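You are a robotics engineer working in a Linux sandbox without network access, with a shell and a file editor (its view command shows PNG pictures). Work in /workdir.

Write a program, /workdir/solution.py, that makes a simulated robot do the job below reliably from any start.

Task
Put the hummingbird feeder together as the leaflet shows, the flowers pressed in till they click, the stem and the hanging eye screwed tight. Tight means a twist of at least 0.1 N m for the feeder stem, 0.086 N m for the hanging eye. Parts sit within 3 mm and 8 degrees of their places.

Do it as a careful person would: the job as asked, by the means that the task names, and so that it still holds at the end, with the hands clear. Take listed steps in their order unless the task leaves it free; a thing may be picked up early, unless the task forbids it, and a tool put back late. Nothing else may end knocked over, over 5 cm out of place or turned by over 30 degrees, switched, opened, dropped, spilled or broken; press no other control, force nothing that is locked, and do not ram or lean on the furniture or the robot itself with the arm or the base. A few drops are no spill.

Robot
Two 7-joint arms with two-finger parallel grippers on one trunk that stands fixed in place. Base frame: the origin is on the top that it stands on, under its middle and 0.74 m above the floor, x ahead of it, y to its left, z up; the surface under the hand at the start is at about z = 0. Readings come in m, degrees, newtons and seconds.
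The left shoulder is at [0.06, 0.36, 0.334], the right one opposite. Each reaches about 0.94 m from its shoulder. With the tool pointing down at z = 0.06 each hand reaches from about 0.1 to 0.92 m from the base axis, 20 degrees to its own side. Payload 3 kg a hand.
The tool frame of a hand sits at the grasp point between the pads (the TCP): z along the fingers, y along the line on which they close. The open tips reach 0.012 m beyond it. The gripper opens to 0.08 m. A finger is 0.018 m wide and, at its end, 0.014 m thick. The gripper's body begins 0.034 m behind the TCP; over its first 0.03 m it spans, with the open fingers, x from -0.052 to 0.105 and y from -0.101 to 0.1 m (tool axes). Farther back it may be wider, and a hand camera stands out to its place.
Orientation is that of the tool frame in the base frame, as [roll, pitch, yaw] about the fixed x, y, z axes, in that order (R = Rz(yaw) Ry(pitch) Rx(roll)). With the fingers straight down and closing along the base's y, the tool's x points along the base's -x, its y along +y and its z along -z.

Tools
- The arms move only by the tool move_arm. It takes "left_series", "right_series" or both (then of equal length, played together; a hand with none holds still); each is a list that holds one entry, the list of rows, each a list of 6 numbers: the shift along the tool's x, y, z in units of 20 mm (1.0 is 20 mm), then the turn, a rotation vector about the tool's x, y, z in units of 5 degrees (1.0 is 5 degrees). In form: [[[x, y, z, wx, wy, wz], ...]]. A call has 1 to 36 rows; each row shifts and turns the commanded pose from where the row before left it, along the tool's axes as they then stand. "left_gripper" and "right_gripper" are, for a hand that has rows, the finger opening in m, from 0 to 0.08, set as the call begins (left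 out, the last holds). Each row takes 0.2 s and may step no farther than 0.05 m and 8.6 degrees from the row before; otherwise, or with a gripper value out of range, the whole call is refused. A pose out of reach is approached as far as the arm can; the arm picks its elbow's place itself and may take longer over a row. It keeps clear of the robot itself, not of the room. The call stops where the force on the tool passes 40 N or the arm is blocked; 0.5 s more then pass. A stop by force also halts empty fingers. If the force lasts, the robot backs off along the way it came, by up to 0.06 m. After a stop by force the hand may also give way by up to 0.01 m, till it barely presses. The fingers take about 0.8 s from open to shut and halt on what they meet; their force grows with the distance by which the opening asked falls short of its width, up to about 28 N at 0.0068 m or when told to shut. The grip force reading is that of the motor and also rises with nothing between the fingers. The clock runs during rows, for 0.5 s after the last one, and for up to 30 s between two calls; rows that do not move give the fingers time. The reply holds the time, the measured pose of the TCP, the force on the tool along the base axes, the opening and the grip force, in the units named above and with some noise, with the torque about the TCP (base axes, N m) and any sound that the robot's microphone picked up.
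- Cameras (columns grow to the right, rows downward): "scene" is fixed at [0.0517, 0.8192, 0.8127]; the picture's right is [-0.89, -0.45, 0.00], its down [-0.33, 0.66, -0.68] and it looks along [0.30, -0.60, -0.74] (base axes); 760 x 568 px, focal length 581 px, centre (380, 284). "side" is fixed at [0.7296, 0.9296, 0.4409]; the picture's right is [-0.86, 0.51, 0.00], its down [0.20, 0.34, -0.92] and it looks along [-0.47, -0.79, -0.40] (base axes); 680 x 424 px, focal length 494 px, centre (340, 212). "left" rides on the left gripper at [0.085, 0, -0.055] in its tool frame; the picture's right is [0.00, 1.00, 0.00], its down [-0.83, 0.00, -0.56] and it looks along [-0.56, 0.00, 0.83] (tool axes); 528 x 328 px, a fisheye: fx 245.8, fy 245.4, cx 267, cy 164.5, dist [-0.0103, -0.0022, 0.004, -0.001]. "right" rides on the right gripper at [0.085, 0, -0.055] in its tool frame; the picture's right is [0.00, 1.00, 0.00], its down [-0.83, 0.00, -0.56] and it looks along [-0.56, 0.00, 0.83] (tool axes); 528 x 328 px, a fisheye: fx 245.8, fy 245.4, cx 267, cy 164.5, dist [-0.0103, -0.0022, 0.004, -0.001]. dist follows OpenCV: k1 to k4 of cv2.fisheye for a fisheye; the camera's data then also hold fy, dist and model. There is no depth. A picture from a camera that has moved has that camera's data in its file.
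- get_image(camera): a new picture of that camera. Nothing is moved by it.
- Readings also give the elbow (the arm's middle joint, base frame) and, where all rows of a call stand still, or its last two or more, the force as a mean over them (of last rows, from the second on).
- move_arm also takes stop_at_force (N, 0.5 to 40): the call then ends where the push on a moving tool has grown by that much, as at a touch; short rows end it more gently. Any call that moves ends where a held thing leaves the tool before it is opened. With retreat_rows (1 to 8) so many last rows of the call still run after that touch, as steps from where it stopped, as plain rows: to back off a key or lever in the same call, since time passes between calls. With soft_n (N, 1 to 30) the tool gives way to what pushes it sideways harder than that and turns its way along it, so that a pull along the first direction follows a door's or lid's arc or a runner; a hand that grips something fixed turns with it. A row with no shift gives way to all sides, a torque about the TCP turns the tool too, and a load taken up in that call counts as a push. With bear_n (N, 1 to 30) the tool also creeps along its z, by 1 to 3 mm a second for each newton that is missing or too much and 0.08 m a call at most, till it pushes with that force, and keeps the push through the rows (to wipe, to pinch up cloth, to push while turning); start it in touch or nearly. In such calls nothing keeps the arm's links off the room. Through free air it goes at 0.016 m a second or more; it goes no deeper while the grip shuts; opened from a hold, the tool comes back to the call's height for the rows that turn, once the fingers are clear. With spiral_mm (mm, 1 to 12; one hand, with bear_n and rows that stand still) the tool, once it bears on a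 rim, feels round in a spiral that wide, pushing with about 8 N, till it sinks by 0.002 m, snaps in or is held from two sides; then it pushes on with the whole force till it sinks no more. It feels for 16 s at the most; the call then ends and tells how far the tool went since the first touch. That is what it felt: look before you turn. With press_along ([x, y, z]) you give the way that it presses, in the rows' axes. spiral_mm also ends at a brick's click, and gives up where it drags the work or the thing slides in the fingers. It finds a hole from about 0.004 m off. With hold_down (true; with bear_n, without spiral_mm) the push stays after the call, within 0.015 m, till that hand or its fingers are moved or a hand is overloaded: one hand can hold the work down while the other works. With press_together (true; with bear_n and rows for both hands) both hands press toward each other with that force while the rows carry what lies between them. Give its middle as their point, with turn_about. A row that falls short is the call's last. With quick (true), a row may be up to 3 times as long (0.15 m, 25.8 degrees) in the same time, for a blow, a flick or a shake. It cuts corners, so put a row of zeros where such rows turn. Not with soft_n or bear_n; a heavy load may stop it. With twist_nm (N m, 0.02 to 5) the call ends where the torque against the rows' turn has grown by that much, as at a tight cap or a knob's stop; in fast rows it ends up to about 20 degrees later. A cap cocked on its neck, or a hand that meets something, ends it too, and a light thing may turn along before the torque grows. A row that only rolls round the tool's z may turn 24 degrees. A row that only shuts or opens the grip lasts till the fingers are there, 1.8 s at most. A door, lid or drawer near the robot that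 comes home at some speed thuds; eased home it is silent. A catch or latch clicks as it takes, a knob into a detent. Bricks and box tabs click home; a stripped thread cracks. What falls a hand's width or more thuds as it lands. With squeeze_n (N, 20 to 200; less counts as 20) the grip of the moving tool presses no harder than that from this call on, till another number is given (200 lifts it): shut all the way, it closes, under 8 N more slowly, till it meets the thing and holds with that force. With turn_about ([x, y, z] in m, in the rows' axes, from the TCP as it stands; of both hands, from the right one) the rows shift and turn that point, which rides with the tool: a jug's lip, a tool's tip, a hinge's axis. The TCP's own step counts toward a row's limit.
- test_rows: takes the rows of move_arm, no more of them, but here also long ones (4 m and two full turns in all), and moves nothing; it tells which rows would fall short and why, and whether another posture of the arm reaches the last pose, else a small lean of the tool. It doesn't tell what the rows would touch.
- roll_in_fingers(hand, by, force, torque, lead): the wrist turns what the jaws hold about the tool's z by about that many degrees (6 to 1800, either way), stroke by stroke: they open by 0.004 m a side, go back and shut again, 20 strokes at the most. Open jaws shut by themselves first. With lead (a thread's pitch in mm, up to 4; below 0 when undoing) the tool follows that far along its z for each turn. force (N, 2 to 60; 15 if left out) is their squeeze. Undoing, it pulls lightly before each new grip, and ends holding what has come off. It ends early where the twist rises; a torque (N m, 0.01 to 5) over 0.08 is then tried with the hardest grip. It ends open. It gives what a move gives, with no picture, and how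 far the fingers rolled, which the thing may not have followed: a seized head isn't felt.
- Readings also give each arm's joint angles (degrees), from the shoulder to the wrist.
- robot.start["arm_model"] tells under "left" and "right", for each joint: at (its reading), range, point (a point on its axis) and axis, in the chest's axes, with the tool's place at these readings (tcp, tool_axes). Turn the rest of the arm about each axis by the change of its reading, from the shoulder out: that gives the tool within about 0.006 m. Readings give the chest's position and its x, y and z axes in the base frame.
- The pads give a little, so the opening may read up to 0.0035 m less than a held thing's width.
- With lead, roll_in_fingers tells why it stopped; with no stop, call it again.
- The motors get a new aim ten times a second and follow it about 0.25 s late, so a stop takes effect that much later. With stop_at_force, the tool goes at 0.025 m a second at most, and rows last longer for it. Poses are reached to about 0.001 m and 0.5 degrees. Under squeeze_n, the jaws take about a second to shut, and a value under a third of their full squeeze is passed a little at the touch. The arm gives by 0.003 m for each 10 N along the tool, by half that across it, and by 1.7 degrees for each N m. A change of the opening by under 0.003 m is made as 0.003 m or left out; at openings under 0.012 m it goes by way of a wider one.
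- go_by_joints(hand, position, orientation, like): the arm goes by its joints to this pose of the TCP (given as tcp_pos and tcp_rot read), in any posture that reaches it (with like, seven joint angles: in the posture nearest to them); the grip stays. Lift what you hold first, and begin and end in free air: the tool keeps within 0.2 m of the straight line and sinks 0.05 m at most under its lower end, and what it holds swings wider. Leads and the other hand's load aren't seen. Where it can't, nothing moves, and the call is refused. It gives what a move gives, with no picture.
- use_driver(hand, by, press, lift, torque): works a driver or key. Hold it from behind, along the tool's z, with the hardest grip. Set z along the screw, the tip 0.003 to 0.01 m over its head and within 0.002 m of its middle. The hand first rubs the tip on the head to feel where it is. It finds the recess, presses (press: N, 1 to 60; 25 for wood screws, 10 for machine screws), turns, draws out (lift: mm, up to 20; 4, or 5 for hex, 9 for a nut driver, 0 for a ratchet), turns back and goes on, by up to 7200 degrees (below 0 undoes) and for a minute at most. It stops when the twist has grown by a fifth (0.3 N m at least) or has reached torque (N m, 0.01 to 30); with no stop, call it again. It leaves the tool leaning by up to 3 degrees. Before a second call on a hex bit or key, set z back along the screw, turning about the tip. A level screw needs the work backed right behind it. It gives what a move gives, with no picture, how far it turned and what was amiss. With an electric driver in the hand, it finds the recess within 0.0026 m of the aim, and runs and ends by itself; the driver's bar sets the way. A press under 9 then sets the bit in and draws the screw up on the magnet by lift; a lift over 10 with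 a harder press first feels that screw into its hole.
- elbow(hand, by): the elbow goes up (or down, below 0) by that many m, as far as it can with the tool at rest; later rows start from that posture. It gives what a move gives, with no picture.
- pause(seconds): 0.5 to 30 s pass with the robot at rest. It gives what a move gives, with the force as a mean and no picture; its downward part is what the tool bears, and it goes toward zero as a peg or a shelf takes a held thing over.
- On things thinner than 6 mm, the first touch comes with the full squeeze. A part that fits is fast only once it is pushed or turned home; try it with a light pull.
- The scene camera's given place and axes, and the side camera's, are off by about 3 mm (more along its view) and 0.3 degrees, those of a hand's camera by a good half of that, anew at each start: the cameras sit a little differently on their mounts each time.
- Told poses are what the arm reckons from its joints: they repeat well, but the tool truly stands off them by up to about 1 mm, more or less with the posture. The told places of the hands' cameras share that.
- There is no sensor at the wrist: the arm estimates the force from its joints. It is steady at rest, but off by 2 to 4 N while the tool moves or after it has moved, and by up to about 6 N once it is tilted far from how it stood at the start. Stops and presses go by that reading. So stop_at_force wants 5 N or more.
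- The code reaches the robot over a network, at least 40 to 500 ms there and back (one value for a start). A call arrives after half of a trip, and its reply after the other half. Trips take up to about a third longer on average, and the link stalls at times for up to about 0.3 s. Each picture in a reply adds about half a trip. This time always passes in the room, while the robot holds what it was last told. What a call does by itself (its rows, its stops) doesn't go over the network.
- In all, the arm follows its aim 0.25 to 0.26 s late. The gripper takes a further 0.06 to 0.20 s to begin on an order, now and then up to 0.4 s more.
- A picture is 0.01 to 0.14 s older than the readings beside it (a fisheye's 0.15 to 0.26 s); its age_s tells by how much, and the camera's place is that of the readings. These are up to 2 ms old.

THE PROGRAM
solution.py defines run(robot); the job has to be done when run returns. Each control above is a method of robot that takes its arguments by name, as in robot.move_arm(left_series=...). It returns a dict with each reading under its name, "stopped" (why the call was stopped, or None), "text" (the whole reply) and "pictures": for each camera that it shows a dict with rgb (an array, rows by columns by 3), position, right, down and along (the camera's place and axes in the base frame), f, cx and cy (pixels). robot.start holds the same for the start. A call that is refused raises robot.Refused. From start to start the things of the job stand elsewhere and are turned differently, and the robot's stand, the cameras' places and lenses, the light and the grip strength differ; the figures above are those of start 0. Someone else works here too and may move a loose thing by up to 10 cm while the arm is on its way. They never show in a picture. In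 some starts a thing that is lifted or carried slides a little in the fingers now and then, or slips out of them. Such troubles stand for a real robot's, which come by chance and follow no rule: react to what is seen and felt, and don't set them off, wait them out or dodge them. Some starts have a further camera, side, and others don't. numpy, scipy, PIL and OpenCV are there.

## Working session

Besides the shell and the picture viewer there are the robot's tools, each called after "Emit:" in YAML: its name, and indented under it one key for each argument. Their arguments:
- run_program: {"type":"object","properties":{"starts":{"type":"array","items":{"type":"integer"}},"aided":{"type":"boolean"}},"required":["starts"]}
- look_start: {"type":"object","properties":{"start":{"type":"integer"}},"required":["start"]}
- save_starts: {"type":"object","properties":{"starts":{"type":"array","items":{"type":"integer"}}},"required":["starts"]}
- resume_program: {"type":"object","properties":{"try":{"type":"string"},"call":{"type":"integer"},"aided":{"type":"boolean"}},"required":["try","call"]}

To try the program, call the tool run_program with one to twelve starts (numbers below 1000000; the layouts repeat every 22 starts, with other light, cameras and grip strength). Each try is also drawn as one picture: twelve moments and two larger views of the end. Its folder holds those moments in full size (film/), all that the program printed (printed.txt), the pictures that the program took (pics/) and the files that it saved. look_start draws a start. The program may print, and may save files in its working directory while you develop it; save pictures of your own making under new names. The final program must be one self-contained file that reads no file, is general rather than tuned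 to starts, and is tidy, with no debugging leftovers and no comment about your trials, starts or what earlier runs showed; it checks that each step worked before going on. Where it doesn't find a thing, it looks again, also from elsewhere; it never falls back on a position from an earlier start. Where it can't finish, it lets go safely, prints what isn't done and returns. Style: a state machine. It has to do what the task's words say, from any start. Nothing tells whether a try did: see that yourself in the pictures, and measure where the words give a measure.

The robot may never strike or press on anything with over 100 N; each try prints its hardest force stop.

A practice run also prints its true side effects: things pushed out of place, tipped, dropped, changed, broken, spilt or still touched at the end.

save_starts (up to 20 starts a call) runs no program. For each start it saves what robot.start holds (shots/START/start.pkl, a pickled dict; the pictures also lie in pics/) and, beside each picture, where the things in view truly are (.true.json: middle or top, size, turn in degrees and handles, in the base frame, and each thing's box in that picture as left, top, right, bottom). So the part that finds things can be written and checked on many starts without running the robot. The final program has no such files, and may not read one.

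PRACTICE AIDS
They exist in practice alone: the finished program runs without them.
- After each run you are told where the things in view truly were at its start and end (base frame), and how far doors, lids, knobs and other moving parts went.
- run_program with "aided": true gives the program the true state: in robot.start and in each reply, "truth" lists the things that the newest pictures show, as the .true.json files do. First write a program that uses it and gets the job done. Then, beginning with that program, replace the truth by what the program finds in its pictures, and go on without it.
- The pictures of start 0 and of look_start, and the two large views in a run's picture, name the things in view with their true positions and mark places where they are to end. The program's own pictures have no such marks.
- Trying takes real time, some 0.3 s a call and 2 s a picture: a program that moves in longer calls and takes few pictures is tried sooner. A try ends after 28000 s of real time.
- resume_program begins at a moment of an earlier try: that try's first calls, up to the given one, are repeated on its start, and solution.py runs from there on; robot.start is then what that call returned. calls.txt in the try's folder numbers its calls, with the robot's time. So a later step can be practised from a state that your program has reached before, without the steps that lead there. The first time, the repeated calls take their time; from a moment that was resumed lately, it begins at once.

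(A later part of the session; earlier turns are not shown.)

```bash
cd /workdir; ls; wc -l src/*; cat tmp/build.sh; cat tmp/dry.py
```

```text
__pycache__
pics
runs
shots
solution.py
src
start0
tmp
   130 src/a_head.py
   105 src/b_kin.py
   221 src/c_shapes.py
   269 src/d_vision.py
   166 src/e_room.py
   157 src/f_plan.py
   155 src/g_parts.py
   308 src/h_find.py
   295 src/i_world.py
   109 src/k_arms.py
   148 src/m_rig.py
   413 src/n_choose.py
   700 src/p_job.py
  3176 total
#!/bin/bash
# usage: build.sh [extra files] -> solution.py ; SNAP="try call" embeds the state saved at that call
cd /workdir; cat src/[a-y]_*.py "$@" > solution.py
if [ -n "$SNAP" ]; then python - $SNAP >> solution.py <<'PY'
import sys,pickle,zlib,base64
f=open(f'/workdir/runs/{sys.argv[1]}/events.pkl','rb'); got=None
try:
    while True:
        n,tag,b=pickle.load(f)
        if n==int(sys.argv[2]) and tag.startswith('state') and (len(sys.argv)<4 or sys.argv[3] in tag) and got is None: got=(tag,b)
except EOFError: pass
print('SNAP =',(int(sys.argv[2]),base64.b64encode(zlib.compress(got[1])).decode())); print(got[0],file=sys.stderr)
PY
fi
python -m py_compile solution.py && wc -l solution.py
"""dry.py FIRST LAST [v] : the real state machine on made-up layouts, kinematic robot, no vision"""
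exec(open('/workdir/tmp/lib.py').read()); exec(open('/workdir/tmp/worlds.py').read())
import copy,types
Arms.call=_call; Arms.play=_play; Job.stroke=_stroke
BASE={n:world(n) for n in range(22)}; TS={}
def dsh(p): return min(np.linalg.norm(p[:2]-shoulder(h)) for h in HANDS)
def clear_of(w,t): return shape_gap(as_balls(apply(t.T,thinned(t.part.shape.cloud,0.004)),0),FIXTURES+w.known([t]))
def layout(seed):
    rs=np.random.default_rng(seed)
    while True:
        n=rs.integers(22); b=BASE[n]; w=World(); D=shift(rs.uniform(-0.03,0.03),rs.uniform(-0.2,0.2))
        w.basin,w.block,w.leaflet=D@b.basin,D@b.block,D@b.leaflet; w.ends=tuple(np.add(b.ends,D[1,3]))
        w.basin=w.basin@turn(2,rs.uniform(-20,20))
        w.loose=[Thing(t.kinds,D@t.T) for t in b.loose]
        if not -0.53<w.block[1,3]<-0.08 or w.ends[0]>-0.46 or w.ends[1]<0.45: continue
        if dsh(w.basin[:,3])<0.21 or np.linalg.norm(w.basin[:2,3])<0.21: continue
        if shape_gap(as_balls([(*shoulder(h),0.01) for h in HANDS],0.13),[(BLOCK,w.block)])<0: continue
        if shape_gap(as_balls(apply(w.basin,thinned(BASIN.cloud,0.005)),0),[(BLOCK,w.block)])<0.004: continue
        ok=True
        for t in w.loose:
            def fine(): return dsh(t.centre)>(0.116 if t.small else 0.158) and np.linalg.norm(t.centre[:2])>(0.135 if t.small else 0.2) and t.centre[0]>0.06 and sleeve_gap(apply(t.T,t.part.shape.cloud))>-0.01-0.02*(not t.small) and np.linalg.norm(t.centre[:2]-w.basin[:2,3])>0.12
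            free=t.small and clear_of(w,t)>0.004; T0=t.T
            for k in range(30 if free else 0):
                t.T=moved(wound(T0,t.centre*0+apply(T0,t.part.shape.middle),rs.uniform(0,360)),(*rs.normal(0,0.035,2),0))
                if fine() and clear_of(w,t)>0.004: break
            else:
                t.T=T0; ok&=bool(fine())
        if ok: return w,n,D[1,3]
class Eye:
    def __init__(s,T): s.eye=T[:3,3]
class Dry(Fake):
    def test_rows(s,**k):
        h=next(h for h in HANDS if h+'_series' in k); P=s.poses(h,k)
        for i in range(len(P)):
            if follow(h,s.q[h],P[:i+1]) is None: return dict(s.reply(),text=f'fall short: row {i+1}')
        return s.reply()
    def poses(s,h,k):
        T=G.job.arms.aim[h]; P=[]; assert len(k[h+'_series'][0])<=36
        for r in k[h+'_series'][0]:
            r=np.array(r); T=T@nudge(np.r_[r[:3]*0.02,np.radians(r[3:]*5)]); P.append(T)
        return P
    def move_arm(s,**k):
        h=next(h for h in HANDS if h+'_series' in k); P=s.poses(h,k); text=''
        for T in P:
            tr=follow(h,s.q[h],between(tool_pose(h,s.q[h]),T,0.015,8))
            if tr is None: text='out of reach'; G.notes.append('short@'+G.job.state.name); break
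            s.q[h]=tr[-1]
        if h+'_gripper' in k: s.gap[h]=k[h+'_gripper'] or s.width[h]
        return dict(s.reply(heard='snap' if G.job.state is State.INSERT else ''),text=text)
G=types.SimpleNamespace()
def refine(fits,views,*a,**k):
    for f in fits: f.supports=np.full(len(views),0.3 if G.job.state is State.START_THREAD else 0.9); f.counts=np.full(len(views),100)
    return fits[0]
Rig.look=lambda s,h:Eye(s.arms.tool(h)@s.arms.mount[h])
def best_fit(shape,guesses,views,*a,**k): return refine([Fit(shape,guesses[0],FLAT)],views)
def rest(part,T,rs):
    """a way the part may come to lie"""
    c=apply(T,part.shape.middle); tilt=angle(T[:3,2],UP)
    if part is PERCHES: R=[turn(1,36),turn(1,36),turn(1,36),turn(1,-25)@turn(0,90),turn(1,23)@turn(0,180)][rs.integers(5)]
    elif part is FLOWERS: R=np.eye(4) if tilt<20 else FLIP if tilt>160 else turn(1,[52,123,180,0][rs.integers(4)])
    elif part is EYES: R=np.eye(4) if tilt<15 else turn(0,90)
    else: R=np.eye(4) if tilt<60 else FLIP
    T=pose(c)@turn(2,rs.uniform(0,360))@R@pose(-part.shape.middle)
    return moved(T,-UP*(apply(T,part.shape.corners)[:,2].min()-float(G.job.world.ground(c[:2]))))
def blur(t):
    if t.small and t.posed:
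        t.true,t.real=t.T,t.part; c=t.centre; t.kinds=next(k for k,_ in SMALL_PARTS.values() if t.part in k); t.T,t.posed=pose(c),False
def survey(s,views):
    s.ends=G.ends
    for t in s.loose: blur(t); t.kinds=s.wanted(t.kinds) or t.kinds
def identify(s,t,views):
    if not t.posed: t.kinds,t.T,t.posed=(t.real,),t.true,True
    return True
World.survey=survey; World.identify=identify; World.restock=lambda *a:None; World.lost_perches=lambda *a:[]
World.follow_feeder=lambda *a:5; World.locate_feeder=lambda *a:None; World.chart=lambda *a:None
def width(name):
    inner=globals()[name]
    def f(*a):
        p=inner(*a)
        if p and sys._getframe(1).f_code.co_name!='plan_fetch': G.job.arms.robot.width[p.hand]=p.grip.width
        return p
    globals()[name]=f
for nm in ('plan_fetch','plan_meeting','plan_turning','plan_slide'): width(nm)
def wrap_state(name):
    inner=getattr(Job,name)
    def m(s):
        stuck=s.world.stuck; was=stuck and (stuck.T if stuck.posed else stuck.true); c0=stuck and stuck.centre.copy(); load=s.hand and s.load
        G.count[name]=G.count.get(name,0)+1
        if G.verbose: G.snaps.append((name,dumps(s)))
        try: nxt=inner(s)
        except Exception as e:
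            G.notes.append(f'{name}:{str(e)[:50]}')
            if G.verbose: print(len(G.snaps)-1,name,'SETBACK',e,'' if isinstance(e,Setback) else traceback.format_exc())
            raise
        if name=='rake' and not stuck.posed and np.linalg.norm(stuck.centre-c0)>1e-4:
            stuck.real=stuck.part; T=moved(was,stuck.centre-c0)
            for k in range(20):
                stuck.true=moved(wound(T,stuck.centre,G.rs.normal(0,20)),(*G.rs.normal(0,0.008,2),0))
                if clear_of(s.world,Thing((stuck.real,),stuck.true))>-1 and shape_gap(as_balls(apply(stuck.true,stuck.real.shape.cloud),0),s.world.known([stuck]))>0: break
        if name=='put_down' and load.thing.small:
            t=load.thing; t.real=t.part; R=G.last[:3,:3]@load.T[:3,:3]; t.true=rest(t.part,pose(t.centre,R)@pose(-t.part.shape.middle),G.rs)
        if G.verbose: print(len(G.snaps)-1,name,'->',nxt.name,s.hand,(s.thing.part.name,s.thing.centre.round(3),int(angle(s.thing.T[:3,2],UP))) if name=='inspect' else '')
        return nxt
    setattr(Job,name,m)
_let=Arms.grip
def _grip(s,h,o): G.last=s.tool(h); return _let(s,h,o)
Arms.grip=_grip
for s in State:
    if hasattr(Job,s.name.lower()): wrap_state(s.name.lower())
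START=start(0)
def dry(seed,verbose=False,change=None):
    w,n,dy=layout(seed)
    if change: change(w)
    G.verbose,G.snaps,G.notes,G.count,G.rs,G.ends=verbose,[],[],{},np.random.default_rng(seed),w.ends
    robot=DEV['robot']=Dry(START); robot.start=START
    job=G.job=Job(robot); job.world=job.rig.world=w; w.ends=None; G.w0=[(t.part.name,t.centre.copy()) for t in w.loose]
    c=time.process_time(); out=io.StringIO()
    import contextlib
    with contextlib.redirect_stdout(sys.stdout if verbose else out): job.run()
    notes={}
    for x in G.notes: notes[x]=notes.get(x,0)+1
    left=w.steps_left()
    print(seed,'L%d dy%+.2f'%(n,dy),'OK' if not left else 'FAIL '+left[0].part.name+' '+str([(t.centre[:2]*1000).astype(int).tolist() for t in w.loose if left[0].part in t.kinds]),'cpu %.0f'%(time.process_time()-c),{k:v for k,v in G.count.items() if k in('make_room','rake','slide_feeder','put_down','recover')},notes,flush=True)
    if verbose: pickle.dump(G.snaps,open(f'/workdir/tmp/dry_{seed}.pkl','wb'))
    return job
if __name__=='__main__' and len(sys.argv)>2:
    for seed in range(int(sys.argv[1]),int(sys.argv[2])+1): dry(seed,len(sys.argv)>3)
```

```bash
cd /workdir; sed -n 1,380p src/p_job.py
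```

```text
# --------------------------------------------------------------------------------------------
# The job
# --------------------------------------------------------------------------------------------

OVERLOOKS = {"left": [(0.3, 0.58, 0), (0.42, 0.36, 0), (0.42, 0.0, 0), (0.28, 0.12, 0)],
             "right": [(0.3, -0.58, 0), (0.42, -0.36, 0), (0.28, -0.12, 0)]}
BESIDE_ROBOT = {"left": [(0.04, 0.74, 90), (0.17, 0.7, 60), (0.28, 0.14, -50)],
                "right": [(0.04, -0.74, -90), (0.17, -0.7, -60), (0.28, -0.14, 50)]}
ROUND_FEEDER = np.array([(0.1, -0.1, 0), (0.1, 0.1, 0), (0.0, 0.0, 0)])
OTHER_PLACES = [(0, 0, 0), (0.06, 0.05, 0), (-0.02, -0.05, 0), (0.12, -0.03, 0)]
FAR_VIEWS = [(0.22, 50, 1.5), (0.28, 45, 2.0), (0.26, 60, 2.2), (0.36, 42, 3.0)]
TOP_VIEWS = [(0.2, 5, 0), (0.24, 5, 0.3), (0.22, 20, 0.4), (0.22, 35, 0.8), (0.3, 25, 1.4),
             *FAR_VIEWS]
SIDE_VIEWS = [(0.15, 34, 0), (0.17, 20, 0.3), (0.17, 50, 0.3), (0.22, 34, 0.6), (0.26, 20, 1.0),
              *FAR_VIEWS]
LOW_VIEWS = [(0.19, 68, 0), (0.22, 68, 0.2), (0.26, 70, 0.5), (0.22, 55, 0.6), (0.26, 55, 0.9),
             (0.31, 65, 1.2), (0.3, 76, 1.4), (0.36, 72, 1.8), (0.43, 74, 2.6)]
SLIDES = [(0, 8, 0), (0, -4, 0), *product((-3, 0, 3), (0, 3), (-12, 0, 12))]
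ON_TABLE = (3, 3, 1, 0.2, 0.2, 2)
ROUND_HOLE = sorted((np.array([i + j % 2 / 2, 0.87 * j, 0]) * 1.3 * MM
                     for i, j in product(range(-4, 5), range(-2, 3))),
                    key=lambda offset: np.hypot(offset[0], 1.8 * offset[1]))[:31]
FIRM_PUSH, LIGHT_PUSH, PULL = 4.5 * MM, 0.8 * MM, 8 * MM
GENTLE_STEP = 3.5 * MM
FLOWER_PUSHES = np.array([4, 9, 11, 14, 17]) * MM
PATIENCE = 80


class State(Enum):
    SURVEY = auto()
    CHOOSE = auto()
    SLIDE_FEEDER = auto()
    INSPECT = auto()
    FETCH = auto()
    MAKE_ROOM = auto()
    RAKE = auto()
    PUT_DOWN = auto()
    HAND_OVER = auto()
    ALIGN = auto()
    INSERT = auto()
    START_THREAD = auto()
    RELEASE = auto()
    CHECK = auto()
    SCREW = auto()
    TIGHTEN = auto()
    CHECK_SCREW = auto()
    REVIEW = auto()
    RECOVER = auto()
    FINISH = auto()
    DONE = auto()


class Job:
    """The state machine. Each state is a method that returns the next state."""

    def __init__(self, robot):
        self.rig = Rig(robot)
        self.arms, self.world = self.rig.arms, self.rig.world
        self.state = State.SURVEY
        self.thing = self.hand = self.seating = None
        self.watching = False
        self.views, self.poor_views, self.troubles = [], [], []
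        self.surveys = self.slides = self.clearings = self.effort = 0
        self.facing = self.setback = None
        self.steps_at_review = STEPS

    def run(self):
        while self.state is not State.DONE:
            self.effort += 1
            if self.effort == PATIENCE:
                self.state = State.FINISH
            try:
                self.state = getattr(self, self.state.name.lower())()
            except (Setback, ValueError, IndexError) as setback:
                again = isinstance(setback, NoWay) and str(setback) != self.setback
                self.setback = str(setback)
                if self.effort >= PATIENCE:
                    self.state = State.DONE
                elif not again:
                    self.state = State.RECOVER

    @property
    def step(self):
        return self.world.steps_left()[0]

    @property
    def load(self):
        return self.rig.load[self.hand]

    def survey(self):
        """Looks over the table, and beside the robot too if the next part is missing. With a part
        in one hand, the other one only looks for the feeder."""
        world = self.world
        if not self.surveys:
            for hand in HANDS:
                T = self.arms.tool(hand)
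                self.arms.line(hand, moved(T, UP * (0.4 - T[2, 3])))
        self.surveys += 1
        if any(self.rig.load.values()):
            world.locate_feeder(world.chart(self.look_over_feeder(OTHER[self.hand])))
            return State.CHOOSE
        views = self.look_over(OVERLOOKS)
        world.survey(views)
        if self.facing is None:
            self.facing = heading(world.basin[:, 0])
        if world.steps_left() and not self.unfinished() and not self.options():
            world.survey(views + self.look_over(BESIDE_ROBOT))
        return State.CHOOSE

    def look_over(self, places):
        """Pictures from high above these places, each time a little off in another way."""
        rig, views = self.rig, []
        offset = np.array(OTHER_PLACES[(self.surveys - 1) % len(OTHER_PLACES)])
        for hand in places:
            rig.park(OTHER[hand])
            for place in places[hand]:
                reach = rig.reach(rig.space(hand), overlook(*(place + offset)))
                if reach and rig.try_travel(hand, reach):
                    views.append(rig.look(hand))
        if len(views) < 2:
            raise Setback("the arms find no place to look from")
        return views

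    def look_over_feeder(self, hand):
        return self.look_over({hand: (*self.world.basin[:2, 3], 0) + ROUND_FEEDER})

    def options(self):
        return [thing for thing in self.world.loose if self.step.part in thing.kinds]

    def unfinished(self):
        """The part that stands on its thread and is not yet tight, if there is one."""
        return next((thing for thing in self.world.seated if not thing.fast), None)

    def choose(self):
        """Goes on with the part in hand, or picks the loose thing that is likeliest to serve."""
        world = self.world
        if any(self.rig.load.values()):
            fit_to_seat = self.load.thing.part is self.step.part and self.load.setbacks < 3
            return State.ALIGN if fit_to_seat else State.PUT_DOWN
        if world.steps_left() != self.steps_at_review:
            return State.REVIEW
        if not world.steps_left():
            return State.FINISH
        world.stuck, self.thing = None, self.unfinished()
        if self.thing:
            return State.SCREW if self.thing.to_turn > 0 else State.TIGHTEN
        if cramping(world.basin[:2, 3]) > 0.025 and self.slides < 3 and not world.count(COVERS):
            return State.SLIDE_FEEDER
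        if not self.options():
            raise Setback(f"no {self.step.part.name} is to be seen")
        self.thing = min(self.options(), key=lambda thing: (
            self.troubles_with(thing) + np.linalg.norm(thing.centre - world.basin[:3, 3])))
        return State.INSPECT

    def slide_feeder(self):
        """Slides the feeder away from the robot, so that the hands get to all its sockets, or away
        from a stuck thing. By its stem it is carried just off the table."""
        rig, arms, world, handle = self.rig, self.arms, self.world, self.world.handle()
        self.slides += 1
        plan, world.stuck = plan_slide(rig, handle), None
        if plan is None:
            return State.CHOOSE
        hand = self.hand = plan.hand
        rig.park(OTHER[hand])
        rig.travel(hand, plan.reach)
        if handle.part is BASINS:
            fit = best_fit(BASIN, [world.basin], [rig.look(hand)], world.known([BASIN]))
            if fit.support < 0.4:
                raise Setback("the basin cannot be made out")
            handle.T = fit.T
        else:
            world.follow_feeder([rig.look(hand)])
        self.close_on(handle.part, handle.T @ plan.grip.T, plan)
        start, rise = arms.aim[hand], UP * PULL / 2 * (handle.part is STEMS)
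        for way in (rise, plan.way, -rise):
            if way.any():
                arms.line(hand, moved(arms.aim[hand], way), stop_at_force=15)
        world.move_feeder(pose((arms.aim[hand] - start)[:3, 3] * (1, 1, 0)), start[:3, 3])
        self.let_go(plan.opening)
        return State.SURVEY

    def troubles_with(self, thing):
        return sum(np.linalg.norm(thing.centre - place) < 0.03 for place in self.troubles)

    def look_at(self, thing, choices, unlike=()):
        """A picture of the thing by the handier camera, from elsewhere than those other views."""
        rig, centre, screens = self.rig, thing.centre, self.world.known([thing])
        reaches = {hand: rig.viewpoint(rig.own_space(hand), centre, choices, screens,
                                       lambda eye: likeness(eye, centre, unlike)) for hand in HANDS}
        hand = min(HANDS, key=lambda hand: reaches[hand].cost + 0.7 * rig.is_parked(hand)
                   if reaches[hand] else np.inf)
        rig.park(OTHER[hand])
        rig.travel(hand, reaches[hand])
        return rig.look(hand)

    def inspect(self):
        """Finds out from two sides how the thing and its neighbours lie."""
        world, thing = self.world, self.thing
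        farther = 0.0 if thing.small else 0.06
        self.views = []
        for choices in (TOP_VIEWS, SIDE_VIEWS):
            self.views.append(self.look_at(thing, [(d + farther, *more) for d, *more in choices],
                                           self.views + self.poor_views[-4:]))
            if len(self.views) == 1:
                world.restock(self.views, thing.centre)
                if thing not in world.loose:
                    return State.CHOOSE
        near = [other for other in world.loose if other is not thing and other.small
                and np.linalg.norm((other.centre - thing.centre)[:2]) < 0.1 + farther]
        found = world.identify(thing, self.views)
        if sum(world.identify(other, self.views) for other in near) and not found:
            found = world.identify(thing, self.views)
        self.poor_views = [] if found and len(thing.kinds) == 1 else self.poor_views + self.views
        if not found:
            raise Setback(f"the {thing.part.name} cannot be made out")
        if world.stuck or (thing.part is self.step.part and not self.accept()):
            return State.FETCH
        self.troubles.append(thing.centre)
        return State.CHOOSE

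    def fetch(self):
        """Takes the thing, after a last look from just above it."""
        rig, arms, world, thing = self.rig, self.arms, self.world, self.thing
        plan = plan_fetch(rig, self.step, thing)
        if plan is None:
            return State.MAKE_ROOM
        hand = self.hand = plan.hand
        rig.park(OTHER[hand])
        rig.travel(hand, plan.reach)
        views, blockers = [rig.look(hand)] + self.views, world.known([thing])
        fit = refine([Fit(thing.part.shape, thing.T, (3, 3, 0.7, 2, 2, 4))], views, blockers, slack=1)
        T = fit.T @ plan.grip.T
        rig.failed_poses.append((hand, T))
        if fit.supports[0] < 0.6 and appraise(fit, thing.part, views[:1], blockers).purities[0] < 0.3:
            self.troubles.append(thing.centre)
            return State.INSPECT
        self.close_on(thing.part, T, plan)
        world.loose.remove(thing)
        rig.load[hand] = Load(thing, inv(arms.tool(hand)) @ fit.T, arms.opening(hand))
        low, high = way_up(thing, T, plan.rise)
        arms.line(hand, low)
        arms.shut(hand)
        arms.line(hand, high)
        rig.check_hold(hand)
        rig.failed_poses.pop()
        as_planned = (-3 * MM < arms.opening(hand) - plan.grip.width < 2 * MM
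                      and self.find_load([rig.look(hand)]).supports.max() > 0.4)
        return {plan_seat: State.ALIGN, plan_meeting: State.HAND_OVER, plan_sweep: State.RAKE,
                plan_laying: State.PUT_DOWN}[plan.onward if as_planned else plan_laying]

    def close_on(self, part, T, plan):
        """Brings the fingers round the part, to this tool pose, and shuts them: only lightly in an
        awkward grip, which may wedge the part against the table."""
        arms, hand = self.arms, self.hand
        arms.line(hand, T @ shift(z=-0.03), opening=plan.opening)
        arms.line(hand, T, stop_at_force=10)
        if gap_between(arms.tool(hand), T)[0] > 4 * MM:
            raise Setback(f"the fingers met something at the {part.name}")
        arms.shut(hand, FULL_SQUEEZE if plan.grip.fitting else LIGHT_SQUEEZE)
        if arms.opening(hand) < 1.5 * MM:
            raise Setback(f"the fingers missed the {part.name}")

    def make_room(self):
        """No hand can take the thing. Its fellows go first, which may clear the way; after that
        its helpers are tried in turn. If one of these is stuck too, all may be looked over anew."""
        world, thing = self.world, self.thing
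        helpful = helpers(self.rig, world.stuck or thing)
        if not helpful or (world.stuck and self.clearings % 2 == 0):
            raise Setback(f"there is no room to take the {thing.part.name}")
        self.troubles.append(thing.centre)
        if world.stuck or self.troubles_with(thing) < 2:
            return State.CHOOSE
        world.stuck, self.thing = thing, helpful[self.clearings % len(helpful)]
        self.clearings += 1
        return State.INSPECT if self.thing in world.loose else State.SLIDE_FEEDER

    def rake(self):
        """Pushes the stuck thing into the open with the nut of the stem."""
        rig, arms, hand, stuck = self.rig, self.arms, self.hand, self.world.stuck
        plan = plan_sweep(rig, self.step, hand, self.load)
        if plan:
            planned = self.load.T
            rig.park(OTHER[hand])
            rig.travel(hand, plan.reach)
            self.find_load([rig.look(hand)])
            slid = plan.poses[0][:3, :3] @ (self.load.T - planned)[:3, 3]
            for T in plan.poses:
                if not arms.line(hand, moved(T, -slid), stop_at_force=12):
                    break
            short = np.linalg.norm((plan.poses[-1] - arms.aim[hand])[:2, 3])
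            stuck.T, stuck.posed = pose(stuck.centre + plan.way * max(plan.length - short, 0)), False
            rig.failed_poses.append((hand, plan.nut))
            arms.line(hand, lifted(arms.aim[hand]))
            rig.check_hold(hand)
            self.find_load([rig.look(hand)])
        return State.PUT_DOWN

    def find_load(self, views):
        """Corrects the pose of the part in the hand, which may have slid or turned there; gives
        its pose in the first view."""
        tool, load, blockers = self.arms.tool(self.hand), self.load, self.world.known()

        def slid(x=0, z=0, degrees=0):
            T = shift(x * MM, 0, z * MM) @ turn(1, degrees) @ load.T
            return refine([load.expect(tool, T, SLID)], views, blockers, slack=1.5)

        fit, other = refine([load.fit(tool)], views, blockers, slack=1.5), slid()
        if max(fit.supports.min(), other.supports.min()) < 0.6:
            other = max([other] + [slid(*guess) for guess in SLIDES], key=Fit.merit)
        if other.merit() > 1.3 * fit.merit() and other.supports.max() > 0.4:
            fit, load.taken = other, inv(tool) @ other.T
        if fit.supports.max() > 0.4:
            load.T = inv(tool) @ fit.T
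        return fit

    def put_down(self):
        """Lays the part down in the open, from where it can be taken in a better way."""
        rig, arms, hand, load = self.rig, self.arms, self.hand, self.load
        plan = plan_laying(rig, self.step, hand, load)
        if plan is None:
            raise Setback(f"there is no room to lay the {load.thing.part.name} down")
        rig.park(OTHER[hand])
        rig.travel(hand, plan.reach)
        arms.line(hand, moved(plan.T, UP * 0.015))
        arms.line(hand, plan.T, stop_at_force=8)
        arms.grip(hand, plan.opening)
        rig.load[hand] = self.world.stuck = None
        thing = self.thing = load.thing
        thing.T = arms.tool(hand) @ load.T
        if thing.small:
            thing.T, thing.posed = pose(thing.centre), False
        self.world.loose.append(thing)
        rig.layings.append(thing.centre[:2])
        arms.line(hand, arms.aim[hand] @ shift(z=-WITHDRAW))
        arms.line(hand, moved(arms.aim[hand], UP * 0.03), opening=WIDE_OPEN)
        return State.INSPECT

    def hand_over(self):
        """Passes the part to the other hand, which takes it by its upper end."""
        rig, arms, giver, load = self.rig, self.arms, self.hand, self.load
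        plan = plan_meeting(rig, self.step, giver, load)
        if plan is None:
            return State.PUT_DOWN
        taker = plan.hand
        rig.park(taker)
        rig.travel(giver, plan.giving)
        rig.travel(taker, plan.reach)
        for back in (0.03, 0.0):
            fit = self.find_load([rig.look(taker), rig.look(giver)])
            if fit.supports.max() < 0.4:
                raise Setback(f"the {load.thing.part.name} cannot be made out in the hand")
            T = fit.T @ plan.grip.T
            if not arms.line(taker, T @ shift(z=-back), opening=plan.opening, stop_at_force=8):
                raise Setback(f"the fingers met something at the {load.thing.part.name}")
        arms.shut(taker)
        if not -4 * MM < arms.opening(taker) - plan.grip.width < 3 * MM:
            raise Setback(f"the fingers missed the {load.thing.part.name}")
        arms.grip(giver, load.width + 9 * MM)
        rig.load[giver] = None
        rig.load[taker] = Load(load.thing, inv(arms.tool(taker)) @ fit.T, arms.opening(taker))
        self.hand = taker
        arms.line(giver, arms.aim[giver] @ shift(z=-STANDOFF))
        arms.grip(giver, WIDE_OPEN)
        rig.check_hold(taker)
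        self.find_load([rig.look(taker), rig.look(giver)])
        return State.RAKE if self.world.stuck else State.ALIGN

    def seat_pose(self, height):
        """The tool pose that holds the part so far above its seat."""
        seat = self.world.base(self.step) @ self.seating.place
        if self.step.spins is ANY_SPIN:
            held = self.arms.tool(self.hand) @ self.load.T
            seat = seat @ turn(2, heading((inv(seat) @ held)[:, 0]))
        return moved(seat @ inv(self.load.T), UP * height)

    def align(self):
        """Brings the part over its place; both cameras tell how it stands to that place."""
        rig, arms, world, step, hand = self.rig, self.arms, self.world, self.step, self.hand
```

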